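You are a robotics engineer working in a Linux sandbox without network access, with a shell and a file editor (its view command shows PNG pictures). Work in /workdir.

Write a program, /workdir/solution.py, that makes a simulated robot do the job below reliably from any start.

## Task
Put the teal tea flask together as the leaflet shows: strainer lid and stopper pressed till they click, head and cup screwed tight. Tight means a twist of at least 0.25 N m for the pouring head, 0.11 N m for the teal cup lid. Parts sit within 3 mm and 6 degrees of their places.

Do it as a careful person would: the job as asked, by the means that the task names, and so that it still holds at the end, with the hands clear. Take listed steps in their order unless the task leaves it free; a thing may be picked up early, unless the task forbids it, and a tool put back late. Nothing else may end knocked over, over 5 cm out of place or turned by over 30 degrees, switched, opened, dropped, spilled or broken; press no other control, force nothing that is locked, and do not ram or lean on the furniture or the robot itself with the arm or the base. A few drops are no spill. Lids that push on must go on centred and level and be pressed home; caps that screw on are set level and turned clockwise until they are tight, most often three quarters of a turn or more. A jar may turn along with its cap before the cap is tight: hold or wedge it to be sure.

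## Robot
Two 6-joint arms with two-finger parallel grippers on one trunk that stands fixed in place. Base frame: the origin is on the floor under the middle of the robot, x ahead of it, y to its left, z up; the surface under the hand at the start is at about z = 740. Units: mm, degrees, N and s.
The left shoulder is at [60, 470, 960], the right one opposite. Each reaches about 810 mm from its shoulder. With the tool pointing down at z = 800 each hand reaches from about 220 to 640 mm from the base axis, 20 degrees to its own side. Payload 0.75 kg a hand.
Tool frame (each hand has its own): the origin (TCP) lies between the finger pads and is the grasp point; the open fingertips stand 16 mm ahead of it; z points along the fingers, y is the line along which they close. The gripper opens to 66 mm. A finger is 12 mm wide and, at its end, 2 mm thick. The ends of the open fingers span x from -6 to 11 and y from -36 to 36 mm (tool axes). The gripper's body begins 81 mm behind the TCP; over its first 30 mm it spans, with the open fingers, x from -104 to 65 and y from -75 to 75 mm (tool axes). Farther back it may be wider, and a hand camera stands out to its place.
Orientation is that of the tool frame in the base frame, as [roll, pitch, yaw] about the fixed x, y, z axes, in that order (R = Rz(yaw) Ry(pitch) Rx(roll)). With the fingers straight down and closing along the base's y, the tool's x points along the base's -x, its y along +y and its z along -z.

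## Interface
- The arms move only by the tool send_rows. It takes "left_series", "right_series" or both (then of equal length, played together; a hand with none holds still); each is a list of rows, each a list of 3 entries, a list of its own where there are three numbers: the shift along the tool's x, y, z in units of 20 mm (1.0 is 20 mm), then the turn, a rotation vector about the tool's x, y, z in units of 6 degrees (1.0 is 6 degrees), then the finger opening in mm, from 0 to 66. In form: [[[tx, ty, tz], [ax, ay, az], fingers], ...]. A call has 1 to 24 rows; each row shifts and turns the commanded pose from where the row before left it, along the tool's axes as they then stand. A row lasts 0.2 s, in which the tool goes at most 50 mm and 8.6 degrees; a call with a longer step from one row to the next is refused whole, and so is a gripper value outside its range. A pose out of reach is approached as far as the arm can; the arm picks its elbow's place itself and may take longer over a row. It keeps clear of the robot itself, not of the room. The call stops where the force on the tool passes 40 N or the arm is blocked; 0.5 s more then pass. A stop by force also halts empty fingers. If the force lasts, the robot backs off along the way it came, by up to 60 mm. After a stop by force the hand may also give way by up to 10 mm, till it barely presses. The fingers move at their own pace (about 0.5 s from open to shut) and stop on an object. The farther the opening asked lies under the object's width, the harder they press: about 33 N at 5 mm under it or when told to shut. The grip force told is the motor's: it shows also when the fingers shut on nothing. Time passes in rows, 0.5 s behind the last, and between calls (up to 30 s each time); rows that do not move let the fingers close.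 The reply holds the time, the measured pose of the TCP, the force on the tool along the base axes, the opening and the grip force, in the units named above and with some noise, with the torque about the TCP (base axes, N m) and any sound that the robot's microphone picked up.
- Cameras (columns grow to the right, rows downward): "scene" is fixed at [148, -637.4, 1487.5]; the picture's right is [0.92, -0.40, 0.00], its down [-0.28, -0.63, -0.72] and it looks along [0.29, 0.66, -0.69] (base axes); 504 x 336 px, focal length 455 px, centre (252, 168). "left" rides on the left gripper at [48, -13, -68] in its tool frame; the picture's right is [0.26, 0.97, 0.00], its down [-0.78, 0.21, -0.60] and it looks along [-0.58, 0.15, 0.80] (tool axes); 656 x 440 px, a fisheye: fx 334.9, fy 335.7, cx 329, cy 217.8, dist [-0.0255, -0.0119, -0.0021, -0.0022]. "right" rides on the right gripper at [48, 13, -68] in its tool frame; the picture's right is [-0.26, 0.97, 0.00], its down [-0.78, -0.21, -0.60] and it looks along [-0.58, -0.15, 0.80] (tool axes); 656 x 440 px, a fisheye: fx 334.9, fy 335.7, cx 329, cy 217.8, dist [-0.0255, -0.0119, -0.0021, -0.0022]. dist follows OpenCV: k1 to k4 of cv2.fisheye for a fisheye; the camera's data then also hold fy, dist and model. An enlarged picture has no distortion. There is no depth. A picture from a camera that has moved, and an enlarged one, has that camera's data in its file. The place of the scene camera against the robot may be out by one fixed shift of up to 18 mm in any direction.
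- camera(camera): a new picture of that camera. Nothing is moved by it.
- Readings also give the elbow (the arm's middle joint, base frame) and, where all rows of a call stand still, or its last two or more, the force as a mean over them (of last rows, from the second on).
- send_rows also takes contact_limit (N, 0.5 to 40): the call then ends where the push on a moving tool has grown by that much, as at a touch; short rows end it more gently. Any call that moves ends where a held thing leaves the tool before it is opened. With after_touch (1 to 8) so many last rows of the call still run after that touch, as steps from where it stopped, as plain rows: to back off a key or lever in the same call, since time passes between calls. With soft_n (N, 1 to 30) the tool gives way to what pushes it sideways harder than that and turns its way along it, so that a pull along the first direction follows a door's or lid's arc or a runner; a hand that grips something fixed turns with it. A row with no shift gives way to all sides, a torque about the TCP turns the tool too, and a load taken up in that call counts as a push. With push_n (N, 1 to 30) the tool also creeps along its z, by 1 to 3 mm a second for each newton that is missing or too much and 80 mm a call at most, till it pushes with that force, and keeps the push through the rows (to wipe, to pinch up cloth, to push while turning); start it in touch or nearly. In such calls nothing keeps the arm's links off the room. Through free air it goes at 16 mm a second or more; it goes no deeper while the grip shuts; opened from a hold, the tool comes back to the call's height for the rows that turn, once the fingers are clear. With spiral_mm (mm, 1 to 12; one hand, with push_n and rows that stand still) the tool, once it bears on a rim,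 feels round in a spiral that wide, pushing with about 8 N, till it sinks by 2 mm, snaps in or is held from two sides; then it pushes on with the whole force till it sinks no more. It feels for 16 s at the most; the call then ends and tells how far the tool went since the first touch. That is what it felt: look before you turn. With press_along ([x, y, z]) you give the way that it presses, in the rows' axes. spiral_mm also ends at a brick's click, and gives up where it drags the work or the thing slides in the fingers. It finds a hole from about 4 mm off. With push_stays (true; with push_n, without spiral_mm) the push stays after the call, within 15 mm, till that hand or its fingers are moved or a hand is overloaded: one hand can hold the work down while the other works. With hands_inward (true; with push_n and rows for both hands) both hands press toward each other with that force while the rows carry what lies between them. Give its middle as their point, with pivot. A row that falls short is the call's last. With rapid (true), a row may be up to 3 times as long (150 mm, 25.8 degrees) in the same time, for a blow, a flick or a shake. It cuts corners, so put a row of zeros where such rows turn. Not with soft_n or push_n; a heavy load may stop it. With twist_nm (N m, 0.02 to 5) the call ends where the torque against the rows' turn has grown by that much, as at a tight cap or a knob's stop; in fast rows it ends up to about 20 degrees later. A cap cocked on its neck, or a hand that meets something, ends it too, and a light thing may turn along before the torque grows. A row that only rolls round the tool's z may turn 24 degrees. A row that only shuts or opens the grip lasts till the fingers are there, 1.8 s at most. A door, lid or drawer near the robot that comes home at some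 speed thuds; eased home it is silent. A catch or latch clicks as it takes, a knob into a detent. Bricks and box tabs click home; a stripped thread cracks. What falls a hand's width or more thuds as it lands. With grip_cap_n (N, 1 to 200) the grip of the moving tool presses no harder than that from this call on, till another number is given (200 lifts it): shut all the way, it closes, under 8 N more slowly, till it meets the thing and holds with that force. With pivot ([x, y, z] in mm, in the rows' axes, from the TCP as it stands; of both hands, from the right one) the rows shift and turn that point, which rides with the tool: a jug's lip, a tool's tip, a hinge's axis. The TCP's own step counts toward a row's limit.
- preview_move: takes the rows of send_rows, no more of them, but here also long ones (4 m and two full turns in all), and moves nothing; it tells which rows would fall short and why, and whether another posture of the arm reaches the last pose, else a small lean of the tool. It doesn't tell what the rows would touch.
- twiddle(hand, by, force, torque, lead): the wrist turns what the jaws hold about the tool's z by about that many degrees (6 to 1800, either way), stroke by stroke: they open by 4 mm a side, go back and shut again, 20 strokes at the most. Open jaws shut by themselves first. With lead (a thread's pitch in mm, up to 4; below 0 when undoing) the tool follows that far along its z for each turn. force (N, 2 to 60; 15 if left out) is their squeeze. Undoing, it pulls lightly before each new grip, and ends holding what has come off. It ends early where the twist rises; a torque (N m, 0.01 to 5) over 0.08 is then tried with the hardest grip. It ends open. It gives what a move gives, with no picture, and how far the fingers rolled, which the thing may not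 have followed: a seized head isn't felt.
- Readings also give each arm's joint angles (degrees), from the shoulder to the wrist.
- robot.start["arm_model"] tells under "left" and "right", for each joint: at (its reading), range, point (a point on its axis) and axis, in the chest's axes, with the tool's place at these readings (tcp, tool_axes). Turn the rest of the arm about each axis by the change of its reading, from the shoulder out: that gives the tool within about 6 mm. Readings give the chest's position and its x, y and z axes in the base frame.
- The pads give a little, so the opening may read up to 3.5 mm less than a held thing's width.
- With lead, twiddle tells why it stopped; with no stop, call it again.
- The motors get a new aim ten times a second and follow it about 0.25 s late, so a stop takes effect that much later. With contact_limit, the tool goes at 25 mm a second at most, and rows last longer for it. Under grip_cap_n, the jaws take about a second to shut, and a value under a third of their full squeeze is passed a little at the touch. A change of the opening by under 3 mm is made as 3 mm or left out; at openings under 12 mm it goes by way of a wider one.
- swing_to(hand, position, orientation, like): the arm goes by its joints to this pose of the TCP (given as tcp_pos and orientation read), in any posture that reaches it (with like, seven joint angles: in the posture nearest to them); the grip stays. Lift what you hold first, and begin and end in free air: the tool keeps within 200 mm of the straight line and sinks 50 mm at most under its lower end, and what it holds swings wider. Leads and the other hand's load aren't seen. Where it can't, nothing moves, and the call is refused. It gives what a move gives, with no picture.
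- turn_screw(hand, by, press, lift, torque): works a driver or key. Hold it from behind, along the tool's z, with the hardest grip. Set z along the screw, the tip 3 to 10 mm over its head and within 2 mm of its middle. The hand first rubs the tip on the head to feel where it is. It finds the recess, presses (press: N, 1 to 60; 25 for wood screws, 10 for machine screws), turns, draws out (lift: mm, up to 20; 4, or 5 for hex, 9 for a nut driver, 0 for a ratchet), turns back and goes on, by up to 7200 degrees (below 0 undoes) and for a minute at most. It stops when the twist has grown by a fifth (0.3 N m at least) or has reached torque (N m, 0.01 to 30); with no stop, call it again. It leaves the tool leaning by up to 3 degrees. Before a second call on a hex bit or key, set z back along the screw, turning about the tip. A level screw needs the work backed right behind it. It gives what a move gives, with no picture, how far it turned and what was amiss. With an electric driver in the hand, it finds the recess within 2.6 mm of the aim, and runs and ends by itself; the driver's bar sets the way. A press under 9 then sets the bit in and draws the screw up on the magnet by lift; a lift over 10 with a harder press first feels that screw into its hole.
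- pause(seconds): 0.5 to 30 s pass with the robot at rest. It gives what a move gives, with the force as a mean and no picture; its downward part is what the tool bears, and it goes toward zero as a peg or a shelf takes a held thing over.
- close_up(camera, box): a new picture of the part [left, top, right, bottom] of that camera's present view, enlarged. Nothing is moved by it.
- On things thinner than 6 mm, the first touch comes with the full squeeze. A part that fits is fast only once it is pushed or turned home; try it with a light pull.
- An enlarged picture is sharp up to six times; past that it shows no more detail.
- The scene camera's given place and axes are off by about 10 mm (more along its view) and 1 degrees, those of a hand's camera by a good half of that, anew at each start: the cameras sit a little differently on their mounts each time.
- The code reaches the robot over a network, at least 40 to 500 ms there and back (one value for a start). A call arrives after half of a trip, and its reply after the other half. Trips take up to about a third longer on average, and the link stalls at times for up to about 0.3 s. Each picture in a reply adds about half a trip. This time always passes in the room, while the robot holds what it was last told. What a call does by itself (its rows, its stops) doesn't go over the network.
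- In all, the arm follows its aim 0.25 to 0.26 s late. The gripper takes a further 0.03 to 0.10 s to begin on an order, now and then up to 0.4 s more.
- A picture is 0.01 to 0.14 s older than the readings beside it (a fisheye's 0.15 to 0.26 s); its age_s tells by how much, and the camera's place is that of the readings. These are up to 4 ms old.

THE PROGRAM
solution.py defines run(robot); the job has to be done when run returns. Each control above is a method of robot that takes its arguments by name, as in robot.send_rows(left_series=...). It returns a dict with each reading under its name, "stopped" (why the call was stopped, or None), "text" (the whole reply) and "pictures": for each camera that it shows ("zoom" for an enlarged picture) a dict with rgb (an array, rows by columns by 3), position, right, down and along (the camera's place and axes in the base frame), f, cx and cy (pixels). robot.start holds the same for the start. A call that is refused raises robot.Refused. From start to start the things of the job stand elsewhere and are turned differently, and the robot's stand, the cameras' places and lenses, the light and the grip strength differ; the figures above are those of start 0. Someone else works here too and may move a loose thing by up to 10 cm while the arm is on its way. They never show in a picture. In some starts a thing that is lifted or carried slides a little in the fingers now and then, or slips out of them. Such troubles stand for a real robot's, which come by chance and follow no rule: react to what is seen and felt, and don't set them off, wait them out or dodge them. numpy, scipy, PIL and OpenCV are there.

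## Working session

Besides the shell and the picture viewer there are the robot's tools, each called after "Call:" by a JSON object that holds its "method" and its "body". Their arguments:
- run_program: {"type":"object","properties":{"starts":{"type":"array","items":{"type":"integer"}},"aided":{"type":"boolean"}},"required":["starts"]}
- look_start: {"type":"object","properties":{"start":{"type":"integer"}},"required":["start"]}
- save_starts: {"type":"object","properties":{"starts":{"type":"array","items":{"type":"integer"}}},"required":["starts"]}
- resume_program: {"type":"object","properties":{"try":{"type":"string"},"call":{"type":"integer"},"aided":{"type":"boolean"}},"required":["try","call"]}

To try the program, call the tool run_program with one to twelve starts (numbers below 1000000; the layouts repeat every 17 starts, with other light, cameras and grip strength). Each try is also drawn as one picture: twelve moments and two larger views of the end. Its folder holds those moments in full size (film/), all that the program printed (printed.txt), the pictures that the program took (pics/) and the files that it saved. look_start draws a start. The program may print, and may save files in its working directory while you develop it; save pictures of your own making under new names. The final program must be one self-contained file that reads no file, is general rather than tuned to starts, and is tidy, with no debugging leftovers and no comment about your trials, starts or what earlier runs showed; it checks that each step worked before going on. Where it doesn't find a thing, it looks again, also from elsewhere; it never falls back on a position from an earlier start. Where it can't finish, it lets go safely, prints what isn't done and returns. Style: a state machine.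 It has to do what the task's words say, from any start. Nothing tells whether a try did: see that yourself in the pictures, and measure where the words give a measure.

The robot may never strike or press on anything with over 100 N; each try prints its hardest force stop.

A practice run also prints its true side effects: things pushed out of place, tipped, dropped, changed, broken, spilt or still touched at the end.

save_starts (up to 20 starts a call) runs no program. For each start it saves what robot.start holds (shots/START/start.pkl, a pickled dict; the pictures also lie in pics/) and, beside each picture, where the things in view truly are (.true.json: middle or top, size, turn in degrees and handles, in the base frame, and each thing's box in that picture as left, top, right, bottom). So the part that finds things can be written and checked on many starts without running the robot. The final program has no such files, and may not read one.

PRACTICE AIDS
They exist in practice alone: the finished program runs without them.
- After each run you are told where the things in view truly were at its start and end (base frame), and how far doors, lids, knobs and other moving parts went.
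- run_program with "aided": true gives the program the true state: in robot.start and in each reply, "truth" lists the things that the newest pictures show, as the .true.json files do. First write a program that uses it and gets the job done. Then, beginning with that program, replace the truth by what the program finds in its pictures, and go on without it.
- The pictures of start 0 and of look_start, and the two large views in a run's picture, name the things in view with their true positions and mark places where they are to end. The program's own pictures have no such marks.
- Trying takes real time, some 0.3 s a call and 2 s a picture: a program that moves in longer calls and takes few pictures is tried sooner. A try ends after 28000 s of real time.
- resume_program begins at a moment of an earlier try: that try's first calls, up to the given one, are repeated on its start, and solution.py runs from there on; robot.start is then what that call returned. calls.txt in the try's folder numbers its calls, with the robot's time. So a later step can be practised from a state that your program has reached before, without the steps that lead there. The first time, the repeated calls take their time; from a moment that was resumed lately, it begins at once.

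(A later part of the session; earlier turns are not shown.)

```bash
cd /workdir && cat src/a_base.py src/b_vision.py
```

```text
"""Puts the tea flask together with two arms, guided by the two hand cameras.

Units are mm, degrees and N. Positions are in the base frame unless named otherwise.
"""
from collections import namedtuple
from contextlib import suppress
from functools import lru_cache

import cv2
import numpy as np
from scipy.ndimage import gaussian_filter1d
from scipy.spatial import ConvexHull
from scipy.spatial.transform import Rotation

TABLE = 740.0
UP = np.array([0.0, 0.0, 1.0])
CIRCLE = np.array([[np.cos(a), np.sin(a), 0] for a in np.radians(np.arange(0, 360, 20))])


class Trouble(Exception):
    """A step has not worked; the state machine decides what comes next."""


class Infeasible(Trouble):
    """A move can't be made, and has not been begun."""


class Stopped(Trouble):
    """The robot has cut a move short."""


class Caught(Trouble):
    """The part in the fingers has missed its way onto the flask."""


# ---------------------------------------------------------------- kinematics

SIGN = {"left": 1, "right": -1}
SHOULDER = {side: np.array([60.0, 470.0 * sign, 960.0]) for side, sign in SIGN.items()}
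FLANGE = np.array([[0.0, 0, 1], [0, 1, 0], [-1, 0, 0]])
JOINT_LOW = np.array([-172, -101, 18, -172, -103, -172])
JOINT_HIGH = np.array([172, 69, 169, 172, 124, 172])


def unit(v):
    return v / np.linalg.norm(v, axis=-1, keepdims=True)


def turn(vector):
    return Rotation.from_rotvec(vector).as_matrix()


def spin(axis, degrees):
    """Rotation about the x (0), y (1) or z (2) axis."""
    c, s = np.cos(np.radians(degrees)), np.sin(np.radians(degrees))
    i, j = (axis + 1) % 3, (axis + 2) % 3
    matrix = np.eye(3)
    matrix[i, i], matrix[j, j], matrix[i, j], matrix[j, i] = c, c, -s, s
    return matrix


def heading(v):
    return np.degrees(np.arctan2(v[1], v[0]))


def wrap(degrees):
    return (degrees + 180) % 360 - 180


def tilt(axis):
    return float(np.degrees(np.arccos(np.clip(axis[2], -1, 1))))


def toward(axis):
    """The least rotation that takes the upright to this axis."""
    return spin(2, heading(axis)) @ spin(1, tilt(axis)) @ spin(2, -heading(axis))


def leaning(yaw, pitch):
    """Tool axes with the fingers down and then swung by pitch toward the heading yaw."""
    return spin(2, yaw) @ spin(1, -pitch) @ np.diag([-1.0, 1, -1])


def chain(side, q):
    """The TCP, the tool's axes, and a point and the axis of each joint."""
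    shoulder = SHOULDER[side]
    waist = spin(2, q[0])
    upper = waist @ spin(1, q[1])
    fore = upper @ spin(1, q[2] - 90)
    rolled = fore @ spin(0, q[3])
    hand = rolled @ spin(1, q[4])
    elbow = shoulder + upper @ [60, 0, 300]
    wrist = elbow + 300 * fore[:, 0]
    points = np.array([shoulder, shoulder, elbow, wrist, wrist, wrist])
    axes = np.array([UP, waist[:, 1], waist[:, 1], fore[:, 0], rolled[:, 1], hand[:, 0]])
    return wrist + 200 * hand[:, 0], hand @ spin(0, q[5]) @ FLANGE, points, axes


def forward(side, q):
    return chain(side, q)[:2]


def jacobian(side, q, point=None):
    """How a point that rides with the tool moves, in mm for each radian of the joints."""
    tcp, _, points, axes = chain(side, q)
    return np.cross(axes, (tcp if point is None else point) - points).T


def inverse(side, p, R, roll):
    """Joint angles with the elbow up and the forearm nearest to this roll, or None out of reach."""
    wrist = p - 200 * R[:, 2] - SHOULDER[side]
    out, distance, upper = np.hypot(*wrist[:2]), np.linalg.norm(wrist), np.hypot(60, 300)
    cosine = (upper ** 2 + distance ** 2 - 300 ** 2) / (2 * upper * distance)
    if abs(cosine) > 1:
        return None
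    rise = np.arctan2(wrist[2], out) + np.arccos(cosine)
    q0, q1 = heading(wrist), np.degrees(np.arctan2(300, 60) - rise)
    q2 = 90 - q1 - heading([out - upper * np.cos(rise), wrist[2] - upper * np.sin(rise)])
    M = (spin(2, q0) @ spin(1, q1 + q2 - 90)).T @ R @ FLANGE.T
    q3, q4, q5 = heading([-M[2, 0], M[1, 0]]), tilt(M[::-1, 0]), heading([M[0, 2], M[0, 1]])
    if abs(wrap(q3 - roll)) > 90:
        q3, q4, q5 = wrap(q3 + 180), -q4, wrap(q5 + 180)
    return np.array([q0, q1, q2, q3, q4, q5])


def lifted(side, q, rise):
    """The joint angles after the shoulder alone has lifted the TCP by about so much."""
    return q + np.array([0, np.degrees(rise / jacobian(side, q)[2, 1]), 0, 0, 0, 0])


def gravity_levers(side, q):
    """Level distance in metres by which the TCP overhangs each joint."""
    return -jacobian(side, q)[2] / 1000


# -------------------------------------------------------------------- shapes

class Shape:
    """A turned part: its outline as (radius, height) corners, and the corners that show as lines."""

    def __init__(self, outline, lines=()):
        self.outline = np.array(outline, float)
        self.lines = lines
        self.step = np.roll(self.outline, -1, 0) - self.outline
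        self.normal = unit(np.c_[self.step[:, 1], -self.step[:, 0]])
        before = np.roll(self.step, 1, 0)
        self.convex = before[:, 0] * self.step[:, 1] - before[:, 1] * self.step[:, 0] > 1e-9
        self.radius, self.height = self.outline.max(0)

    def hides(self, eye, points):
        """Which of the points lie behind the shape as seen from the eye, all in the shape's frame."""
        length = np.linalg.norm(eye - points, axis=1, keepdims=True)
        ox, oy, oz = points.T[:, :, None]
        dx, dy, dz = ((eye - points) / length).T[:, :, None]
        faces = (self.outline[:, 0] > 0) | (self.step[:, 0] != 0)
        (r0, z0), (dr, dh) = self.outline[faces].T, self.step[faces].T
        flat = np.abs(dh) < 1e-6
        with np.errstate(all="ignore"):
            t = (z0[flat] - oz) / dz
            hits = [(t, (np.hypot(ox + t * dx, oy + t * dy) - r0[flat]) / dr[flat])]
            slope = dr[~flat] / dh[~flat]
            radius = r0[~flat] + slope * (oz - z0[~flat])
            a = dx * dx + dy * dy - (slope * dz) ** 2
            b = ox * dx + oy * dy - radius * slope * dz
            root = np.sqrt(b * b - a * (ox * ox + oy * oy - radius * radius))
            for t in ((root - b) / a, (-root - b) / a):
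                hits.append((t, (oz + t * dz - z0[~flat]) / dh[~flat]))
            return np.any([((t > 0.35) & (t < length) & (u > 0) & (u < 1)).any(1) for t, u in hits], 0)

    def edges(self, eye, gap, bevels):
        """Points and tangents of the lines at which the eye would see an edge, hidden or not."""
        away, facing = max(np.hypot(*eye[:2]), 1e-6), np.arctan2(eye[1], eye[0])
        points, tangents = [], []
        for i, (r, z) in enumerate(self.outline):
            before, after, step = self.normal[i - 1], self.normal[i], self.step[i]
            if r > 0 and (self.convex[i] or i in self.lines):
                a = np.linspace(0, 2 * np.pi, int(2 * np.pi * r / gap) + 4, endpoint=False)
                sight = np.c_[away * np.cos(a - facing) - r, np.full(len(a), eye[2] - z)]
                first, second = sight @ before > 0, sight @ after > 0
                a = a[first | second if bevels or i in self.lines else first != second]
                points.append(np.c_[r * np.cos(a), r * np.sin(a), np.full(len(a), z)])
                tangents.append(np.c_[-np.sin(a), np.cos(a), 0 * a])
            if after[0] > 0.3 and np.hypot(*step) > 2.5:
                cosine = (r - after[1] * (eye[2] - z) / after[0]) / away
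                count = int(np.hypot(*step) / gap) + 1
                line = self.outline[i] + ((np.arange(count) + 0.5) / count)[:, None] * step
                for a in facing + np.arccos(cosine) * np.array([1, -1]) if abs(cosine) < 1 else ():
                    outward = np.array([np.cos(a), np.sin(a)])
                    points.append(np.c_[line[:, :1] * outward, line[:, 1]])
                    tangents.append(np.tile(unit(np.r_[step[0] * outward, step[1]]), (count, 1)))
        return np.vstack(points), np.vstack(tangents)


class Stack:
    """Shapes on one axis, each at its height, that count as one shape."""

    def __init__(self, members):
        self.members = members
        self.outline = np.vstack([shape.outline + (0, height) for shape, height in members])
        self.radius, self.height = self.outline.max(0)

    def hides(self, eye, points):
        return np.any([shape.hides(eye - height * UP, points - height * UP) for shape, height in self.members], 0)

    def edges(self, eye, gap, bevels):
        found = [(*shape.edges(eye - height * UP, gap, bevels), height) for shape, height in self.members]
        return np.vstack([points + height * UP for points, _, height in found]), np.vstack([f[1] for f in found])


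def tube(outer, inner, height, bevel, lines=()):
    return Shape([(inner + bevel, 0), (outer - bevel, 0), (outer, bevel), (outer, height - bevel),
                  (outer - bevel, height), (inner + bevel, height), (inner, height - bevel),
                  (inner, bevel)], lines)


SHAPES = {
    "flask body": Shape([(0, 0), (27.5, 0), (28.95, 1.45), (28.95, 8.75), (27.5, 10.2), (26, 10.2), (26, 98.9),
                         (24.8, 100.1), (21.2, 100.1), (21.2, 123.15), (20.3, 124.1), (18.85, 124.1),
                         (17.9, 123.15), (17.9, 10), (0, 10)], (5, 8, 12)),
    "grip sleeve": tube(29.55, 26.4, 50.1, 0.9, (3, 6)),
    "orange seal": tube(26.3, 21.9, 4.5, 0.7),
    "carry ring": tube(27.6, 21.95, 6, 0.7),
    "leaf basket": Shape([(0, 0), (16, 0), (16.75, 0.75), (16.75, 49.75), (19.8, 49.75), (20.55, 50.5),
                          (20.55, 59.1), (19.8, 59.85), (15.3, 59.85), (14.55, 59.1), (14.55, 3), (0, 3)], (9,)),
    "strainer lid": Shape([(0, 0), (13.4, 0), (13.9, 0.5), (13.9, 5.9), (19.8, 5.9), (20.55, 6.6), (20.55, 8.2),
                           (19.8, 8.95), (6.5, 8.95), (6.5, 19.95), (5.5, 20.95), (0, 20.95)], (8,)),
    "pouring head": Shape([(21.6, 0), (28.3, 0), (29, 0.7), (29, 15.45), (28.3, 16.15), (24.95, 16.15), (24.95, 47.25),
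                           (23.9, 48.25), (12, 48.25), (10.95, 47.2), (10.95, 42), (21.6, 42)], (9,)),
    "red stopper": Shape([(0, 0), (9.3, 0), (10.1, 0.8), (10.1, 6.4), (14, 6.4), (15, 7.4), (15, 17.45),
                          (14, 18.45), (0, 18.45)]),
    "cup lid": Shape([(25.5, 0), (28.55, 0), (29.05, 0.5), (29.05, 4.8), (29.05, 49), (27.05, 51), (0, 51),
                      (0, 48), (25.5, 48)], (3,)),
}


class Solid:
    """A shape at a place: the middle of its underside, and its axis."""

    def __init__(self, shape, foot, axis=UP):
        self.shape, self.foot, self.axis = shape, np.array(foot, float), unit(np.array(axis, float))
        across = unit(np.cross(self.axis, [1, 0, 0] if abs(self.axis[0]) < 0.8 else [0, 1, 0]))
        self.frame = np.c_[across, np.cross(self.axis, across), self.axis]
        self.middle = self.at(shape.height / 2)
        self.score = 0.0

    def at(self, height):
        return self.foot + self.axis * height

    def extent(self, way):
        """How far the solid reaches this way from its middle."""
        corners, along = self.shape.outline - (0, self.shape.height / 2), way @ self.axis
        return (corners @ (np.linalg.norm(way - along * self.axis), along)).max()

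    def resting(self, spot, level):
        """The same solid with its middle over this spot and its lowest point on this level."""
        return self.moved(np.r_[spot[:2], level + self.extent(-UP)] - self.middle)

    def carried(self, p, R):
        """The same solid after the frame in which it is given has gone to p, R."""
        return Solid(self.shape, p + R @ self.foot, R @ self.axis)

    def within(self, p, R):
        return self.carried(-R.T @ p, R.T)

    def moved(self, shift, lean=(0, 0)):
        axis = turn(self.frame[:, :2] @ lean) @ self.axis
        return Solid(self.shape, self.middle + shift - axis * self.shape.height / 2, axis)

    def hides(self, eye, points):
        return self.shape.hides((eye - self.foot) @ self.frame, (points - self.foot) @ self.frame)

    def contour(self, eye, gap=1.5, bevels=False):
        """Points and tangents of the edges that the eye sees."""
        eye = (eye - self.foot) @ self.frame
        points, tangents = self.shape.edges(eye, gap, bevels)
        shown = ~self.shape.hides(eye, points)
        return points[shown] @ self.frame.T + self.foot, tangents[shown] @ self.frame.T


class Block:
    """A convex body that may stand in the way of a look."""

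    def __init__(self, corners):
        self.planes = ConvexHull(corners).equations

    def hides(self, eye, points):
        start = points @ self.planes[:, :3].T + self.planes[:, 3]
        change = self.planes[:, :3] @ eye + self.planes[:, 3] - start
        with np.errstate(all="ignore"):
            t = -start / change
        enter = np.where(change < 0, t, 0).max(1).clip(0)
        return enter < np.where(change > 0, t, 1).min(1).clip(None, 1)


# -------------------------------------------------------------------- vision

MAP_BORDER = 200
FIT_STAGES = ((14, 6), (10, 4), (8, 2.5), (5, 1.5), (4, 1), (3, 0.7))    # reach and softness in pixels


class View:
    """A picture with its camera's place and axes, and the bodies that may hide things in it."""

    def __init__(self, picture, eye, axes, screens=()):
        self.picture, self.eye, self.axes, self.screens = picture, eye, axes, list(screens)
        self.f, self.maps = picture["f"], {}
        self.image = cv2.GaussianBlur(16 * np.sqrt(picture["rgb"].astype(np.float32) + 6), (0, 0), 0.8)

    def project(self, points):
        x, y, z = ((np.atleast_2d(points) - self.eye) @ self.axes.T).T
        lens = self.picture
        if "dist" in lens:
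            r = np.hypot(x, y) + 1e-9
            angle = np.arctan2(r, z)
            scale = angle * np.polyval([*lens["dist"][::-1], 1], angle ** 2) / r
        else:
            scale = 1 / np.maximum(z, 1)
        return np.c_[lens["cx"] + self.f * scale * x, lens["cy"] + lens.get("fy", self.f) * scale * y] - 0.5

    def inside(self, pixels, margin=4):
        size = np.array(self.image.shape[1::-1])
        return ((pixels > margin) & (pixels < size - 1 - margin)).all(-1)

    def shows(self, points):
        shown = self.inside(self.project(points))
        for screen in self.screens:
            shown &= ~screen.hides(self.eye, points)
        return shown

    def sample(self, pixels, image=None):
        pixels = pixels.astype(np.float32)
        return cv2.remap(self.image if image is None else image, pixels[..., 0], pixels[..., 1],
                         cv2.INTER_LINEAR, borderMode=cv2.BORDER_REPLICATE)

    def trace(self, points, tangents):
        """Pixels of edge points, and the directions along and across the edge there."""
        pixels = self.project(points)
        along = unit(self.project(points + 0.05 * tangents) - pixels)
        return pixels, along, np.c_[along[:, 1], -along[:, 0]]

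    def edges(self, points, tangents, motions, reach):
        """Picture edges across each point: their offsets, their weights, and how motions shift the point."""
        pixels, along, across = self.trace(points, tangents)
        offsets = np.arange(-reach - 2, reach + 2.1, 0.5)
        grid = pixels[:, None] + offsets[None, :, None] * across[:, None]
        profile = sum(self.sample(grid + k * along[:, None]) for k in (-3, -1.5, 0, 1.5, 3)) / 5
        slope = 2 * np.linalg.norm(gaussian_filter1d(profile, 1.2, axis=1, order=1), axis=2)
        left, mid, right = slope[:, 3:-5], slope[:, 4:-4], slope[:, 5:-3]
        peak = (mid > left) & (mid >= right) & (mid > 1.5)
        places = offsets[4:-4] + peak * 0.25 * (left - right) / np.minimum(left - 2 * mid + right, -1e-6)
        rates = [((self.project(points + 1e-3 * m) - pixels) * across).sum(1) * 1e3 for m in motions]
        return places, peak * mid / (mid + 6), np.array(rates).T

    def edge_maps(self, shrink):
        """For twelve directions, how clearly an edge lies across that direction at each pixel."""
        if shrink not in self.maps:
            small = cv2.resize(self.image, None, fx=1 / shrink, fy=1 / shrink, interpolation=cv2.INTER_AREA)
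            gx, gy = cv2.Sobel(small, cv2.CV_32F, 1, 0) / 8, cv2.Sobel(small, cv2.CV_32F, 0, 1) / 8
            size = np.sqrt((gx * gx + gy * gy).sum(2)) + 1e-3
            shares = [np.linalg.norm(gx * np.cos(a) + gy * np.sin(a), axis=2) / size
                      for a in np.arange(12, dtype=np.float32) * np.pi / 12]
            self.maps[shrink] = [np.pad(cv2.GaussianBlur(s ** 6 * size / (size + 4), (0, 0), 0.8), MAP_BORDER)
                                 for s in shares]
        return self.maps[shrink]

    def colours(self, points):
        """Redness, blueness and brightness at these points, as logarithms."""
        red, green, blue = 2 * np.log(self.sample(self.project(points)[None])[0].T)
        return np.c_[red - green, blue - green, green]


def snap(places, weights, rates, width, prior, offset):
    """The small motion that lays model edges on picture edges, and the share of points that then fit."""
    motion = np.zeros(rates.shape[1])
    for _ in range(5):
        near = weights * np.exp(-0.5 * ((places - (rates @ motion)[:, None]) / width) ** 2)
        total = near.sum(1)
        trust = total / (total + 0.15) * near.max(1)
        pulled = rates.T * trust / (10 * width ** 2)
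        motion = np.linalg.solve(pulled @ rates + np.diag(prior),
                                 pulled @ ((near * places).sum(1) / (total + 1e-9)) - prior * offset)
    near = weights * np.exp(-0.5 * (places - (rates @ motion)[:, None]) ** 2)
    return motion, (near.max(1) > 0.2).mean()


def visible_contour(view, solid, gap=1.5, bevels=False):
    points, tangents = solid.contour(view.eye, gap, bevels)
    shown = view.shows(points)
    return points[shown], tangents[shown]


def search(view, solid, span, depth=0.075):
    """Slides the solid across the picture by up to span, and nearer or farther, to where it matches best."""
    points, tangents = visible_contour(view, solid, 2.5)
    if len(points) < 12:
        return solid.moved(np.zeros(3))
    pixels, _, across = view.trace(points, tangents)
    bins = np.round(np.arctan2(across[:, 1], across[:, 0]) / np.pi * 12).astype(int) % 12
    centre = view.project(solid.middle)[0]
    rates = (view.project(solid.middle + 0.1 * np.eye(3)) - centre).T * 10
    sharpness = np.linalg.norm(rates, 2)
    shrink = int(np.clip(0.7 * sharpness, 1, 4))
    maps, reach = view.edge_maps(shrink), min(int(span * sharpness / shrink) + 1, MAP_BORDER - 60)
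    best = (-1, 1, np.zeros(2))
    for scale in np.arange(1 - depth, 1.001 + depth, 0.025):
        cells = np.round((centre + (pixels - centre) * scale + 0.5) / shrink - 0.5).astype(int) + MAP_BORDER
        total = sum(maps[k][y - reach:y + reach + 1, x - reach:x + reach + 1] for (x, y), k in zip(cells, bins))
        if total.max() > best[0]:
            best = (total.max(), scale, np.array(np.unravel_index(total.argmax(), total.shape))[::-1] - reach)
    match, scale, shift = best
    ray = solid.middle - view.eye
    found = solid.moved((ray + np.linalg.pinv(rates, 1e-3) @ shift * shrink) / scale - ray)
    found.score = match / len(points)
    return found


def fit(view, solid, slack, farthest=14):
    """Lays the solid's edges on the picture's, from so many pixels off; its axis may be off by slack degrees."""
    first_axis, score, enlarged = solid.axis, 0.0, "dist" not in view.picture
    prior = np.r_[0.01, 0.01, 0.01, np.full(2, np.radians(slack) ** -2)]
    for reach, width in (stage for stage in FIT_STAGES if stage[0] <= farthest):
        points, tangents = visible_contour(view, solid, bevels=enlarged)
        if len(points) < 20:
            score = 0.0
            break
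        motions = [*np.eye(3), *(np.cross(solid.frame[:, k], points - solid.middle) for k in (0, 1))]
        offset = np.r_[0, 0, 0, np.cross(first_axis, solid.axis) @ solid.frame[:, :2]]
        motion, score = snap(*view.edges(points, tangents, motions, reach), width, prior, offset)
        solid = solid.moved(motion[:3], motion[3:])
    solid.score = score
    return solid


def locate(view, solid, span, slack):
    """The best fit of a solid that lies within span of where it is expected."""
    rough = search(view, solid, span)
    ray = rough.middle - view.eye
    guesses = [rough.moved(ray * share) for share in (-0.025, 0, 0.025)] + [search(view, solid, span, 0)]
    return max((fit(view, guess, slack) for guess in guesses), key=lambda found: found.score)
```

```bash
cd /workdir && cat src/d_bench.py src/e_plan.py
```

```text
# ------------------------------------------------------- what stands where

REST_TOP = TABLE + 12
ERROR_SIZES = np.array([1.2, 0.8, 0.8, 3.0, 1.5, 4.0, 0.8, 0.8, 1.5, 0.6, 0.6])


def leans(solid):
    return 10 < tilt(solid.axis) < 170


def at_rest(solid, rest):
    """A solid as it rests near this pose: on the table or, if it is a ring, flat on the posts of the rings' rest."""
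    axis = solid.axis if leans(solid) else UP * np.sign(solid.axis[2])
    over_rest = not rest or min(np.linalg.norm(solid.middle[:2] - post[:2]) for post in rest) < 19
    level = REST_TOP if solid.shape.height < 7 and axis[2] == 1 and over_rest else TABLE
    return Solid(solid.shape, solid.foot, axis).resting(solid.middle, level)


class Mark:
    """A part that rests untouched in one place."""

    def __init__(self, solid):
        self.solid = solid


class Sighting:
    """A solid as an arm's camera saw it; it is kept in the tool frame, so it follows the calibration."""

    def __init__(self, view, solid):
        self.arm, self.q, self.score = view.arm, view.q, solid.score
        self.seen, self.enlarged = solid.within(*self.arm.pose(self.q)), "dist" not in view.picture

    def placed(self, rest):
        """The solid where it must be if it is at rest."""
        p, R = self.arm.pose(self.q)
        eye, solid = p + R @ (CAMERA_PLACE[self.arm.side] + self.arm.mount[:3]), self.seen.carried(p, R)
        ray, drop = solid.middle - eye, at_rest(solid, rest).middle[2] - solid.middle[2]
        return at_rest(solid.moved(ray * drop / ray[2]), rest)

    def terms(self, mark):
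        """The miss against a mark in units of doubt, and how the arm's errors and the mark's place change it."""
        arm, q, sagging = self.arm, self.q, [1, 2, 4]
        p, R = arm.pose(q)
        solid = self.seen.carried(p, R)
        _, _, points, axes = chain(arm.side, q + arm.offsets(q))
        points = np.vstack([points, points[sagging], p, p])
        axes = np.radians(np.vstack([axes, axes[sagging] * gravity_levers(arm.side, q)[sagging, None], R.T[:2]]))
        ray = solid.middle - p - R @ CAMERA_PLACE[arm.side]
        along, far = np.outer(unit(ray), unit(ray)), np.linalg.norm(ray)
        depth_doubt, lean_doubt = (0.004, 1) if self.enlarged else (0.15, 6)
        weight = (np.eye(3) - along) / (0.4 + 0.0015 * far) + along / (0.4 + depth_doubt * far)
        upright = np.eye(3)[:2] / np.radians((0.3 + 20 / solid.shape.height) * lean_doubt)
        miss = np.r_[weight @ (solid.middle - mark.solid.at(solid.shape.height / 2)), upright @ solid.axis]
        rates = np.vstack([weight @ np.cross(axes, solid.middle - points).T, upright @ np.cross(axes, solid.axis).T])
        return miss, rates, np.vstack([-weight[:, :2], np.zeros((2, 2))])


def calibrate(arms, pairs, tolerances=(3, 3)):
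    """Finds the errors of both arms' readings, and the upright marks' places, from pairs of sighting and mark."""
    pairs = [(sighting, mark) for sighting, mark in pairs if tilt(mark.solid.axis) < 1]
    marks = list(dict.fromkeys(mark for _, mark in pairs))
    prior = np.r_[np.tile(ERROR_SIZES ** -2.0, 2), np.full(2 * len(marks), 1e-6)]
    for tolerance in tolerances:
        normal = np.diag(prior)
        pull = prior * np.concatenate([*(arm.errors for arm in arms), np.zeros(2 * len(marks))])
        for sighting, mark in pairs:
            miss, by_errors, by_place = sighting.terms(mark)
            rates = np.zeros((5, len(prior)))
            first, spot = 11 * arms.index(sighting.arm), 22 + 2 * marks.index(mark)
            rates[:, first:first + 11], rates[:, spot:spot + 2] = by_errors, by_place
            trust = 1 / (1 + miss @ miss / tolerance ** 2)
            normal += trust * rates.T @ rates
            pull += trust * rates.T @ miss
        step = -np.linalg.solve(normal, pull)
        for arm, change in zip(arms, step[:22].reshape(2, 11)):
            arm.errors += change
        for mark, shift in zip(marks, step[22:].reshape(-1, 2)):
            mark.solid = mark.solid.moved(np.r_[shift, 0])


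# For each part a circle on its surface (radius, height), and its colour there against the table's.
PAINT = {"flask body": ((26, 90), (-0.7, 0.17, -0.57)), "grip sleeve": ((28, 50.1), (-0.05, 0.06, 0.1)),
         "orange seal": ((24, 4.5), (0.44, -0.39, -0.37)), "carry ring": ((24.7, 6), (-0.1, 0.22, -0.78)),
         "leaf basket": ((17.5, 60), (-0.15, 0.24, -0.1)), "strainer lid": ((14, 9), (-0.13, 0.23, -0.1)),
         "pouring head": ((17.5, 48.3), (-0.15, 0.26, -0.94)), "red stopper": ((8, 18.5), (1.03, 0.19, -1.1)),
         "cup lid": ((16, 51), (-1.0, 0.24, -0.25))}
# The tilts at which a part may come to rest when it has fallen.
FALLS = {"flask body": (92, 180), "grip sleeve": (90,), "orange seal": (20, 40), "carry ring": (20, 40),
         "leaf basket": (86, 180), "strainer lid": (140, 180), "pouring head": (97, 180), "red stopper": (90, 180),
         "cup lid": (90, 180)}
LOOP = np.array([[x, y * side, 4] for x, y in ((29, 14), (33, 14), (38, 14), (43, 13.7), (49, 10.7), (53, 5))
                 for side in (-1, 1)])
ANY_AXIS = [spin(2, yaw) @ spin(1, angle) @ UP for angle in range(14, 170, 8)
            for yaw in np.arange(0, 360, 8 / np.sin(np.radians(angle)))]
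FIELD = np.array([[x, y, TABLE] for x in range(225, 700, 45) for y in range(-495, 500, 45)])
FINE_FIELD = np.array([[[x, y, TABLE] for y in range(-520, 521, 5)] for x in range(180, 700, 5)])


def colour_miss(colours, name):
    """How far colours, taken against the table's, lie from this part's; up to 3 is usual."""
    usual = PAINT[name][1]
    return np.linalg.norm((colours - usual) / [0.04 + 0.2 * abs(usual[0]), 0.04 + 0.15 * abs(usual[1]), 0.25], axis=-1)


def fallen_axes(name, propped=False):
    """The axes that a fallen part may have; if propped, also those with one of its ends on something low."""
    angles = [angle + rise for angle in FALLS[name] for rise in (0, -20, 20)[:3 if propped and 80 < angle < 100 else 1]]
    return [spin(2, yaw) @ spin(1, angle) @ UP for angle in angles for yaw in (range(0, 360, 20) if angle < 180 else [0])]


def near_field(view):
    """The spots of the table that a whole picture shows from near enough, and the table's colour in it."""
    near = FIELD[view.inside(view.project(FIELD), -20) & (np.linalg.norm(FIELD - view.eye, axis=1) < 540)]
    return near, np.median(view.colours(near[view.shows(near) & (near[:, 0] < 620)]), 0)


def likely_places(views, name):
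    """The few places at which a patch of this part's colour stands out from the table in most views."""
    shape, counts = SHAPES[name], 0
    points = FINE_FIELD.reshape(-1, 3) + min(shape.radius, shape.height / 2) * UP
    for view in views:
        shown = view.shows(points) & (np.linalg.norm(points - view.eye, axis=1) < 600)
        counts += np.float32([shown & (colour_miss(view.colours(points) - near_field(view)[1], name) < 2.5), shown])
    share = (counts[0] / (counts[1] + 1)).reshape(FINE_FIELD.shape[:2])
    salience, places = cv2.blur(share, (7, 7)) - cv2.blur(share, (21, 21)), []
    for _ in range(5):
        places.append(FINE_FIELD[np.unravel_index(salience.argmax(), salience.shape)])
        salience[np.linalg.norm(FINE_FIELD - places[-1], axis=2) < 45] = -1
    return places


def detect(view, name, shape, axes=(UP,), raised=0, place=None):
    """Solids in a whole picture, or at one place, with this shape, one of these axes and this part's colour."""
    paint, (near, table_colour) = np.add(PAINT[name][0], (0, raised)), near_field(view)
    upright, level = tilt(axes[0]) == 0, REST_TOP if name in RINGS else TABLE
    height = paint[1] if upright else shape.radius
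    patch = np.array([[x, y, level - TABLE + height] for x in range(-39, 40, 3) for y in range(-39, 40, 3)])
    spots = near if place is None else [place] * int(view.inside(view.project(place))[0])
    rough = [search(view, Solid(shape, spot, axis).resting(spot, level), 30 if place is None else 18, 0.025)
             for spot in spots if (colour_miss(view.colours(spot + patch) - table_colour, name) < 2.5).sum() > 10
             for axis in axes]

    def likeness(solid):
        miss = np.inf
        for radius, height in [paint] if upright else (shape.outline + np.roll(shape.outline, 1, 0)) / 2:
            points = solid.at(height) + radius * CIRCLE @ solid.frame.T
            points = points[view.shows(points) & ~solid.hides(view.eye, points)]
            if len(points) > 2 and abs(solid.middle[2] - solid.extent(-UP) - level) < 55:
                miss = min(miss, colour_miss(np.median(view.colours(points), 0) - table_colour, name))
        return solid.score * view.shows(solid.contour(view.eye, 3)[0]).mean() * np.exp(-(miss / 4) ** 4)

    rough = sorted(sorted(rough, key=lambda solid: solid.score)[-60:], key=likeness)[-4 if place is None else -12:]
    found = [fit(view, search(view, solid, 12, 0.05), 1.5 if upright else 6, 8) for solid in rough]
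    for solid in found:
        solid.score = likeness(solid)
    return [solid for solid in found if solid.score > 0.6]


def loop_direction(view, ring):
    """The way in which the carry ring's loop points."""
    lean = toward(ring.axis)
    own = np.median(view.colours(ring.at(6) + 24.7 * CIRCLE @ lean.T), 0)

    def unlikeness(yaw):
        points = ring.foot + LOOP @ (lean @ spin(2, yaw)).T
        miss = np.linalg.norm((view.colours(points) - own) / [0.1, 0.1, 0.4], axis=1)
        return np.where(view.shows(points), miss.clip(0, 3), 1.8).sum()

    return lean @ spin(2, min(range(0, 360, 4), key=unlikeness))[:, 0]


def agree(detections, rest, reach):
    """For each part, the pose on which most views agree within reach, and their sightings of it."""
    groups = []
    for name, views in detections.items():
        solids = {sighting: sighting.placed(rest) for sightings in views for sighting in sightings}
        for solid in solids.values():
            near = [[s for s in sightings if np.linalg.norm((solids[s].middle - solid.middle)[:2]) < reach
                     and solids[s].axis @ solid.axis > 0.96] for sightings in views]
            group = [sightings[0] for sightings in near if sightings]
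            foot, axis = np.median([[solids[s].foot, solids[s].axis] for s in group], 0)
            groups.append((sum((s.score - 0.55) ** 2 for s in group), name, Solid(solid.shape, foot, axis), group))
    chosen = {}
    for support, name, solid, group in sorted(groups, key=lambda g: -g[0]):
        apart = all(np.linalg.norm((solid.middle - other.middle)[:2]) > (18 if leans(solid) or leans(other) else 35)
                    for other, _ in chosen.values())
        if name not in chosen and support > 0.05 and apart:
            chosen[name] = solid, group
    return chosen


# ------------------------------------------------------------------ planning

# tips: height of the fingertips on the part; width: what they grip there, with so many newtons; wall: how far
# beside its axis they grip. Then three heights of its underside over the table: where it meets the flask,
# where it is let go and where it belongs.
Part = namedtuple("Part", "tips width grip wall entry letgo seat")
FLASK, SEAL, CARRY_RING = "flask body", "orange seal", "carry ring"
PARTS = {FLASK: Part(108, 42.4, 30, 0, 0, 0, 0),
         "grip sleeve": Part(36, 59, 12, 0, 100, 9, 10),
         SEAL: Part(2.1, 4.4, 12, 24.1, 124.1, 120.2, 100),
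         CARRY_RING: Part(1, 55, 20, 0, 124.1, 103, 104),
         "leaf basket": Part(51.5, 41, 14, 0, 124, 72.5, 74),
         "strainer lid": Part(11, 13, 25, 0, 134, 127.5, 127.8),
         "pouring head": Part(31, 49.8, 25, 0, 134, 113.5, 110.3),
         "red stopper": Part(9, 30, 25, 0, 158.5, 151.5, 152),
         "cup lid": Part(34, 58, 15, 0, 158.5, 129, 126.6)}
ORDER = list(PARTS)
# Rings, and the slope at which they are hooked over the neck.
RINGS = {SEAL: 0.3, CARRY_RING: 0.2}
# Parts that click: the opening of the fingers that press them, and the height of the face that they press on.
CLICKS = {"strainer lid": (21, 9), "red stopper": (12, 18.5)}
# Caps: the twist in N m that makes them tight, and the grips with which they are run down and tightened.
CAPS = {"pouring head": (0.25, 12, 30), "cup lid": (0.11, 8, 25)}
LEAD, SPARE_TWIST = 3.0, 0.16

# Ways in which a part may lie cocked on the neck: how much lower, how far aside and how steeply.
COCKED = ((1, 0.5, 0.12), (4.5, 1, 0.27), (6, 2, 0.47), (7.5, 3.3, 0.7))
# Where a fallen part is gripped across: the height on its axis, and its width there.
WAISTS = {FLASK: (65, 52), "grip sleeve": (25, 59), "leaf basket": (55, 41), "strainer lid": (7.4, 41),
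          "pouring head": (31, 49.8), "red stopper": (12.5, 30), "cup lid": (28, 58)}
STANDOFF = 65.0
STATIONS = [np.array([x, y, TABLE]) for x in (280, 305, 330) for y in range(-120, 121, 20)]
SPARE_PLACES = [np.array([x, y, TABLE]) for x in range(280, 490, 40) for y in range(-360, 361, 40)]
GAP = 55.0              # the room that a part needs round its axis where it is put down
STAND_EDGE = 184.0      # a low hand has to stay this far ahead of the robot's middle
HOLD_HEIGHT, HOLD_POINT = 74.0, TIPS - [0, 0, 5]
WRIST = np.array([[x, y, z] for x in (-38, 0, 38) for y in (-38, 0, 38) for z in (-165, -205)])
# R: the tool's axes; point: the point of the tool that comes to this height on the part's axis.
Grip = namedtuple("Grip", "score arm R pitch height point width", defaults=[None] * 4)
NO_GRIP = Grip(-150, None, None)


def stack(step):
    """The flask as it is before this step of the job."""
    return Stack([(SHAPES[name], PARTS[name].seat) for name in ORDER[:max(step, 1)]])


def clearance(points, posts):
    """The least gap between points and upright posts given as rows of x, y, radius and top."""
    posts = np.reshape(posts, (-1, 4))
    beside = np.linalg.norm(points[:, None, :2] - posts[:, :2], axis=2) - posts[:, 2]
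    return np.maximum(beside, points[:, 2:] - posts[:, 3]).min(initial=1e3)


def outward(arm, place, pitch):
    """The tool's axes for working at a place with the wrist unrolled."""
    return leaning(heading(place - SHOULDER[arm.side]), pitch)


def serves(arm, place, pitch):
    """Whether the fingertips reach this place, and some way round it."""
    R = outward(arm, place, pitch)
    return arm.solve(place + 8 * unit(-R[:, 0] * [1, 1, 0]) - R @ TIPS, R) is not None


@lru_cache
def hand(opening):
    """Points of the hand in the tool frame."""
    return np.array([[x, y, z] for x in np.linspace(-104, 65, 6) for y in np.linspace(-75, 75, 5) for z in (-81, -125)]
                    + [[x, y, -58] for x in (30, 66) for y in (-36, 0, 36)]
                    + [point for which in (-1, 1) for piece in (FINGER, FINGER_ROOT, (FINGER + FINGER[1]) / 2)
                       for point in finger_points(piece, which, opening)])


def opening_for(width):
    return min(width + 22, OPEN)


def floats(height, R, opening):
    """Whether the hand stays off the table with the TCP at this height."""
    points = hand(opening)
    return (height + points @ R[2] > TABLE + np.minimum(0.2 * (TIPS[2] - points[:, 2]), 7) - 0.5).all()


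def room_along(arm, path, R, posts, opening=OPEN, farthest=0.0):
    """The hand's least gap on a path: to posts, to the robot's stand, and to where the leaflet may lean."""
    if any(arm.solve(spot, R) is None for spot in path):
        return -1
    points, wrist = (np.vstack([piece @ R.T + spot for spot in path]) for piece in (hand(opening), WRIST))
    out, high = points[:, 0], points[:, 2] - TABLE
    return min(clearance(np.vstack([points, wrist]), posts), np.maximum(out - STAND_EDGE, high - 110).min(),
               (max(600, farthest + 25) + 0.364 * high - out).min())


def ease(arm, p, R, posts, opening, farthest=0.0):
    """How well a hand gets to a pose at the table and away from it; 30 at best."""
    if not floats(p[2], R, opening):
        return -np.inf
    path = [p, p - STANDOFF / 2 * R[:, 2], p - STANDOFF * R[:, 2], p + 70 * UP]
    room = room_along(arm, path, R, posts, opening, farthest)
    if room <= 0 or arm.over(p, R, TABLE + 250) is None:
        return -np.inf
    joints = np.abs([arm.solve(spot, R) for spot in path])
    return (min(room, 22) + min(room, 8) - 0.04 * joints[:, 5].max() - 0.1 * joints[:, 3].max()
            - 0.6 * max(36 - joints[:, 2].min(), 0) - max(joints[:, 3].max() - 75, 0) - max(10 - joints[:, 4].min(), 0))


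def landings(name, held, opening):
    """The pitches at which a held part can be let go, with tolls for the handling that it then still needs."""
    # It is stood up, else laid on its side, else left upside down; the lid drops upright from a steep tilt.
    tilts = [(0, 60, 0), (140, 12, 100)] if name == "strainer lid" else [(0, 16, 0), (90, 16, 50), (180, 8, 100)]
    tilts.append((0, 180, 300))     # at the worst it is left to settle by itself
    found = []
    for pitch in np.arange(-48, 61, 3.0):
        R = leaning(0, pitch)
        solid = held.carried(np.zeros(3), R)
        if floats(TABLE + solid.extent(-UP) - solid.middle[2], R, opening):
            misses = [(abs(tilt(solid.axis) - angle), slack, toll) for angle, slack, toll in tilts]
            found += [(toll + miss + 0.1 * abs(pitch), pitch) for miss, slack, toll in misses if miss < slack]
    return sorted(found)


def standing_grips(name, arm, pitches):
    """Grips from above in the frame of the part: the lower corners of the fingertips come to their height on it."""
    part = PARTS[name]
    for pitch in pitches:
        sine, cosine = np.sin(np.radians(pitch)), np.cos(np.radians(pitch))
        point = TIPS + [5 * abs(sine) * sine, part.wall * SIGN[arm.side], 5 * abs(sine) * cosine]
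        toll = abs(pitch) * {SEAL: 0.8, CARRY_RING: 0.5}.get(name, 0.25)
        yield Grip(-toll, arm, leaning(0, pitch), pitch, part.tips, point, part.width)


def lying_grips(name, arm):
    """Grips on a fallen part in its own frame: across it, or end to end so as to move it."""
    shape, (waist, width) = SHAPES[name], WAISTS[name]
    grips = [Grip(0, arm, leaning(0, pitch), pitch, waist, HOLD_POINT, width) for pitch in range(-175, 180, 10)]
    grips += [Grip(-10, arm, leaning(0, 90) @ spin(2, roll), 0, shape.height / 2, TIPS + (shape.radius - 13) * UP,
                   shape.height) for roll in (-90, 90) if 40 < shape.height < 61]
    for grip in grips:
        held = Solid(shape, np.zeros(3)).within(grip.height * UP - grip.R @ grip.point, grip.R)
        for toll, _ in landings(name, held, opening_for(grip.width))[:1]:
            yield grip._replace(score=grip.score - 0.8 * toll)


class Layout(namedtuple("Layout", "arms step solids rest loop")):
    """The table before a step of the job: how the flask and the loose parts rest, and the posts of the rings' rest."""

    def moved(self, name, solid):
        return self._replace(solids={**self.solids, name: solid})

    def loose(self):
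        return [name for name in ORDER[max(self.step, 1):] if name in self.solids]

    def fallen(self):
        return [name for name in [FLASK, *self.loose()] if tilt(self.solids[name].axis) > 60]

    def without(self, names):
        return self._replace(solids={name: solid for name, solid in self.solids.items() if name not in names})

    def cover(self, name):
        """The posts that cover a part: one, or three in a row if it leans or lies."""
        solid = self.solids[name]
        count = 3 if leans(solid) else 1
        length = solid.shape.height / count
        radius = np.hypot(solid.shape.radius, length / 2 * np.hypot(*solid.axis[:2]))
        top = TABLE + stack(self.step).height if name == FLASK else solid.middle[2] + solid.extent(UP)
        return [[*solid.at((k + 0.5) * length)[:2], radius, top] for k in range(count)]

    def posts(self, *but):
        """What is on the table, but for the named parts; the flask's wide post covers the ring's loop."""
        posts = [post for name in [FLASK, *self.loose()] if name not in but for post in self.cover(name)]
        if FLASK not in but and self.step > ORDER.index(CARRY_RING):
            posts.append([*self.solids[FLASK].foot[:2], 57, TABLE + 110])
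        on_rest = any(self.solids[name].foot[2] > TABLE + 1 for name in RINGS if name in but and name in self.solids)
        return posts if on_rest else posts + self.rest

    def crowd(self, station):
        """The loose parts that leave the flask no room at this station."""
        return [name for name in self.loose() if clearance(station[None], self.cover(name)) < GAP]

    def best(self, name, grips, solid, posts):
        """The best of these grips, each tried at all turns about the part's axis."""
        lean, best = toward(solid.axis) if tilt(solid.axis) > 4 else np.eye(3), NO_GRIP
        farthest = solid.middle[0] + solid.extent(np.array([1.0, 0, 0]))
        for grip in sorted(grips, key=lambda grip: -grip.score):
            for yaw in range(0, 360, 10) if grip.score + 30 > best.score else ():
                R = lean @ spin(2, yaw) @ grip.R
                if R[2, 2] > -0.4 or (name == CARRY_RING and abs(R[:, 1] @ self.loop) > 0.45):
                    continue
                score = grip.score + ease(grip.arm, solid.at(grip.height) - R @ grip.point, R, posts,
                                          opening_for(grip.width), farthest)
                if name == SEAL:    # it is best pinched at its high side
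                    score -= 60 * (R[2, 1] * SIGN[grip.arm.side] + np.sin(np.radians(tilt(solid.axis))))
                if score > best.score:
                    best = grip._replace(score=score, R=R)
        return best

    def grip(self, name, station, top=None):
        """How a part is best taken so that the same grip brings it to the station; it may lie on top of the flask."""
        if name in self.fallen():
            return NO_GRIP
        goal = station + (PARTS[name].tips + (stack(self.step).height + 30 if self.step else 70)) * UP
        grips = [grip for arm in self.arms for grip in standing_grips(name, arm, range(0, 37, 9))
                 if serves(arm, goal, grip.pitch)]
        return self.best(name, grips, top or self.solids[name], self.posts(name, FLASK) if top else self.posts(name))

    def grip_aside(self, name):
        """How a part is best taken so as to put it down somewhere else, upright if that can be done."""
        grips = [grip for arm in self.arms for grip in
                 (lying_grips(name, arm) if name in self.fallen() else standing_grips(name, arm, range(-36, 55, 9)))]
        return self.best(name, grips, self.solids[name], self.posts(name))

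    def blocker(self, name):
        """A neighbour that can be moved so that a hand gets room to take this part, or None."""
        near = [other for other in self.loose()
                if other != name and clearance(self.solids[name].middle[None], self.cover(other)) < 110]
        return next((other for other in near
                     if self.without([other]).grip_aside(name).arm and self.grip_aside(other).arm), None)

    def landing(self, name, arm, held, station):
        """The best place and tool axes for putting a held part down, or None; the flask goes to the station."""
        posts, opening, options = self.posts(name) + self.rest, opening_for(arm.width), {}
        taken = posts + [[*station[:2], 45, TABLE]] * (name != FLASK)
        for _, pitch in landings(name, held, opening):
            upright = tilt(leaning(0, pitch) @ held.axis) < 60
            for place in SPARE_PLACES + [station] * (name == FLASK and upright):
                gap, out = clearance(place[None], taken), (place - SHOULDER[arm.side]) * [1, 1, 0]
                for yaw in range(0, 360, 30) if gap > GAP + (not upright) * held.shape.height / 2 else ():
                    R = leaning(heading(out) + yaw, pitch)
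                    solid = held.carried(np.zeros(3), R).resting(place, TABLE)
                    score = (ease(arm, solid.foot - R @ held.foot, R, posts, opening) + 0.3 * min(gap, 100)
                             - 0.1 * max(np.linalg.norm(out), 420) + 200 * (place is station))
                    if not upright:     # it will be taken again from its top end, and not over the robot's stand
                        score += 0.3 * min(place[0], 400) - 20 * solid.axis @ unit(out)
                    if score > options.get(tuple(place), [-np.inf])[0]:
                        options[tuple(place)] = score, place, R, Solid(held.shape, place) if upright else solid
            if options:
                return max(sorted(options.values(), key=lambda option: option[0])[-8:],
                           key=lambda option: option[0] + self.moved(name, option[3]).outlook(name, station))[1:3]

    def outlook(self, name, station):
        """How well the job would go on from here, after this part has been put down."""
        if name in self.fallen():
            return self.grip_aside(name).score
        return 0 if name == FLASK else self.rate(station)

    def hold(self):
        """How one hand best holds the flask from the side while the other one turns this step's cap."""
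        foot, posts, best = self.solids[FLASK].foot, self.posts(FLASK, ORDER[self.step]), NO_GRIP
        for holder, turner in (self.arms, self.arms[::-1]):
            for swerve in range(-20, 41, 5) if serves(turner, foot + 205 * UP, 0) else ():
                R = leaning(heading(foot - SHOULDER[holder.side]) - swerve * SIGN[holder.side], 85)
                path = [foot + HOLD_HEIGHT * UP - R @ HOLD_POINT - back * R[:, 2] for back in (0, 40, 80)]
                room = room_along(holder, path, R, posts)
                margin = min((hand(OPEN) @ R.T + spot)[:, 0].min() for spot in path) - STAND_EDGE - 13
                score = 14 + min(room, margin, 16) - 0.25 * abs(swerve)
                if min(room, margin) > 2 and score > best.score:
                    best = Grip(score, holder, R)
        return best

    def rate(self, station):
        """How well the rest of the job would go with the flask at this station, once there is room there."""
        layout, scores = self, []
        if not self.step:
            crowd = self.crowd(station)
            if set(crowd) & set(RINGS) or clearance(station[None], self.rest) < GAP:
                return -1e4
            layout = self.without(crowd)
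            scores = [self.grip_aside(name).score - 15 for name in crowd]
            if station is not self.solids[FLASK].foot:
                scores.append(layout.grip(FLASK, station).score - 5)
        for step in range(max(self.step, 1), len(ORDER)):
            layout = layout.moved(FLASK, Solid(stack(step), station))._replace(step=step)
            if ORDER[step] in layout.solids:    # a part that no grip brings there is put nearer first
                scores.append(max(layout.grip(ORDER[step], station).score, -20))
            if ORDER[step] in CAPS:
                scores.append(layout.hold().score)
        return sum(score - 30 for score in scores) + 2 * min(scores)
```

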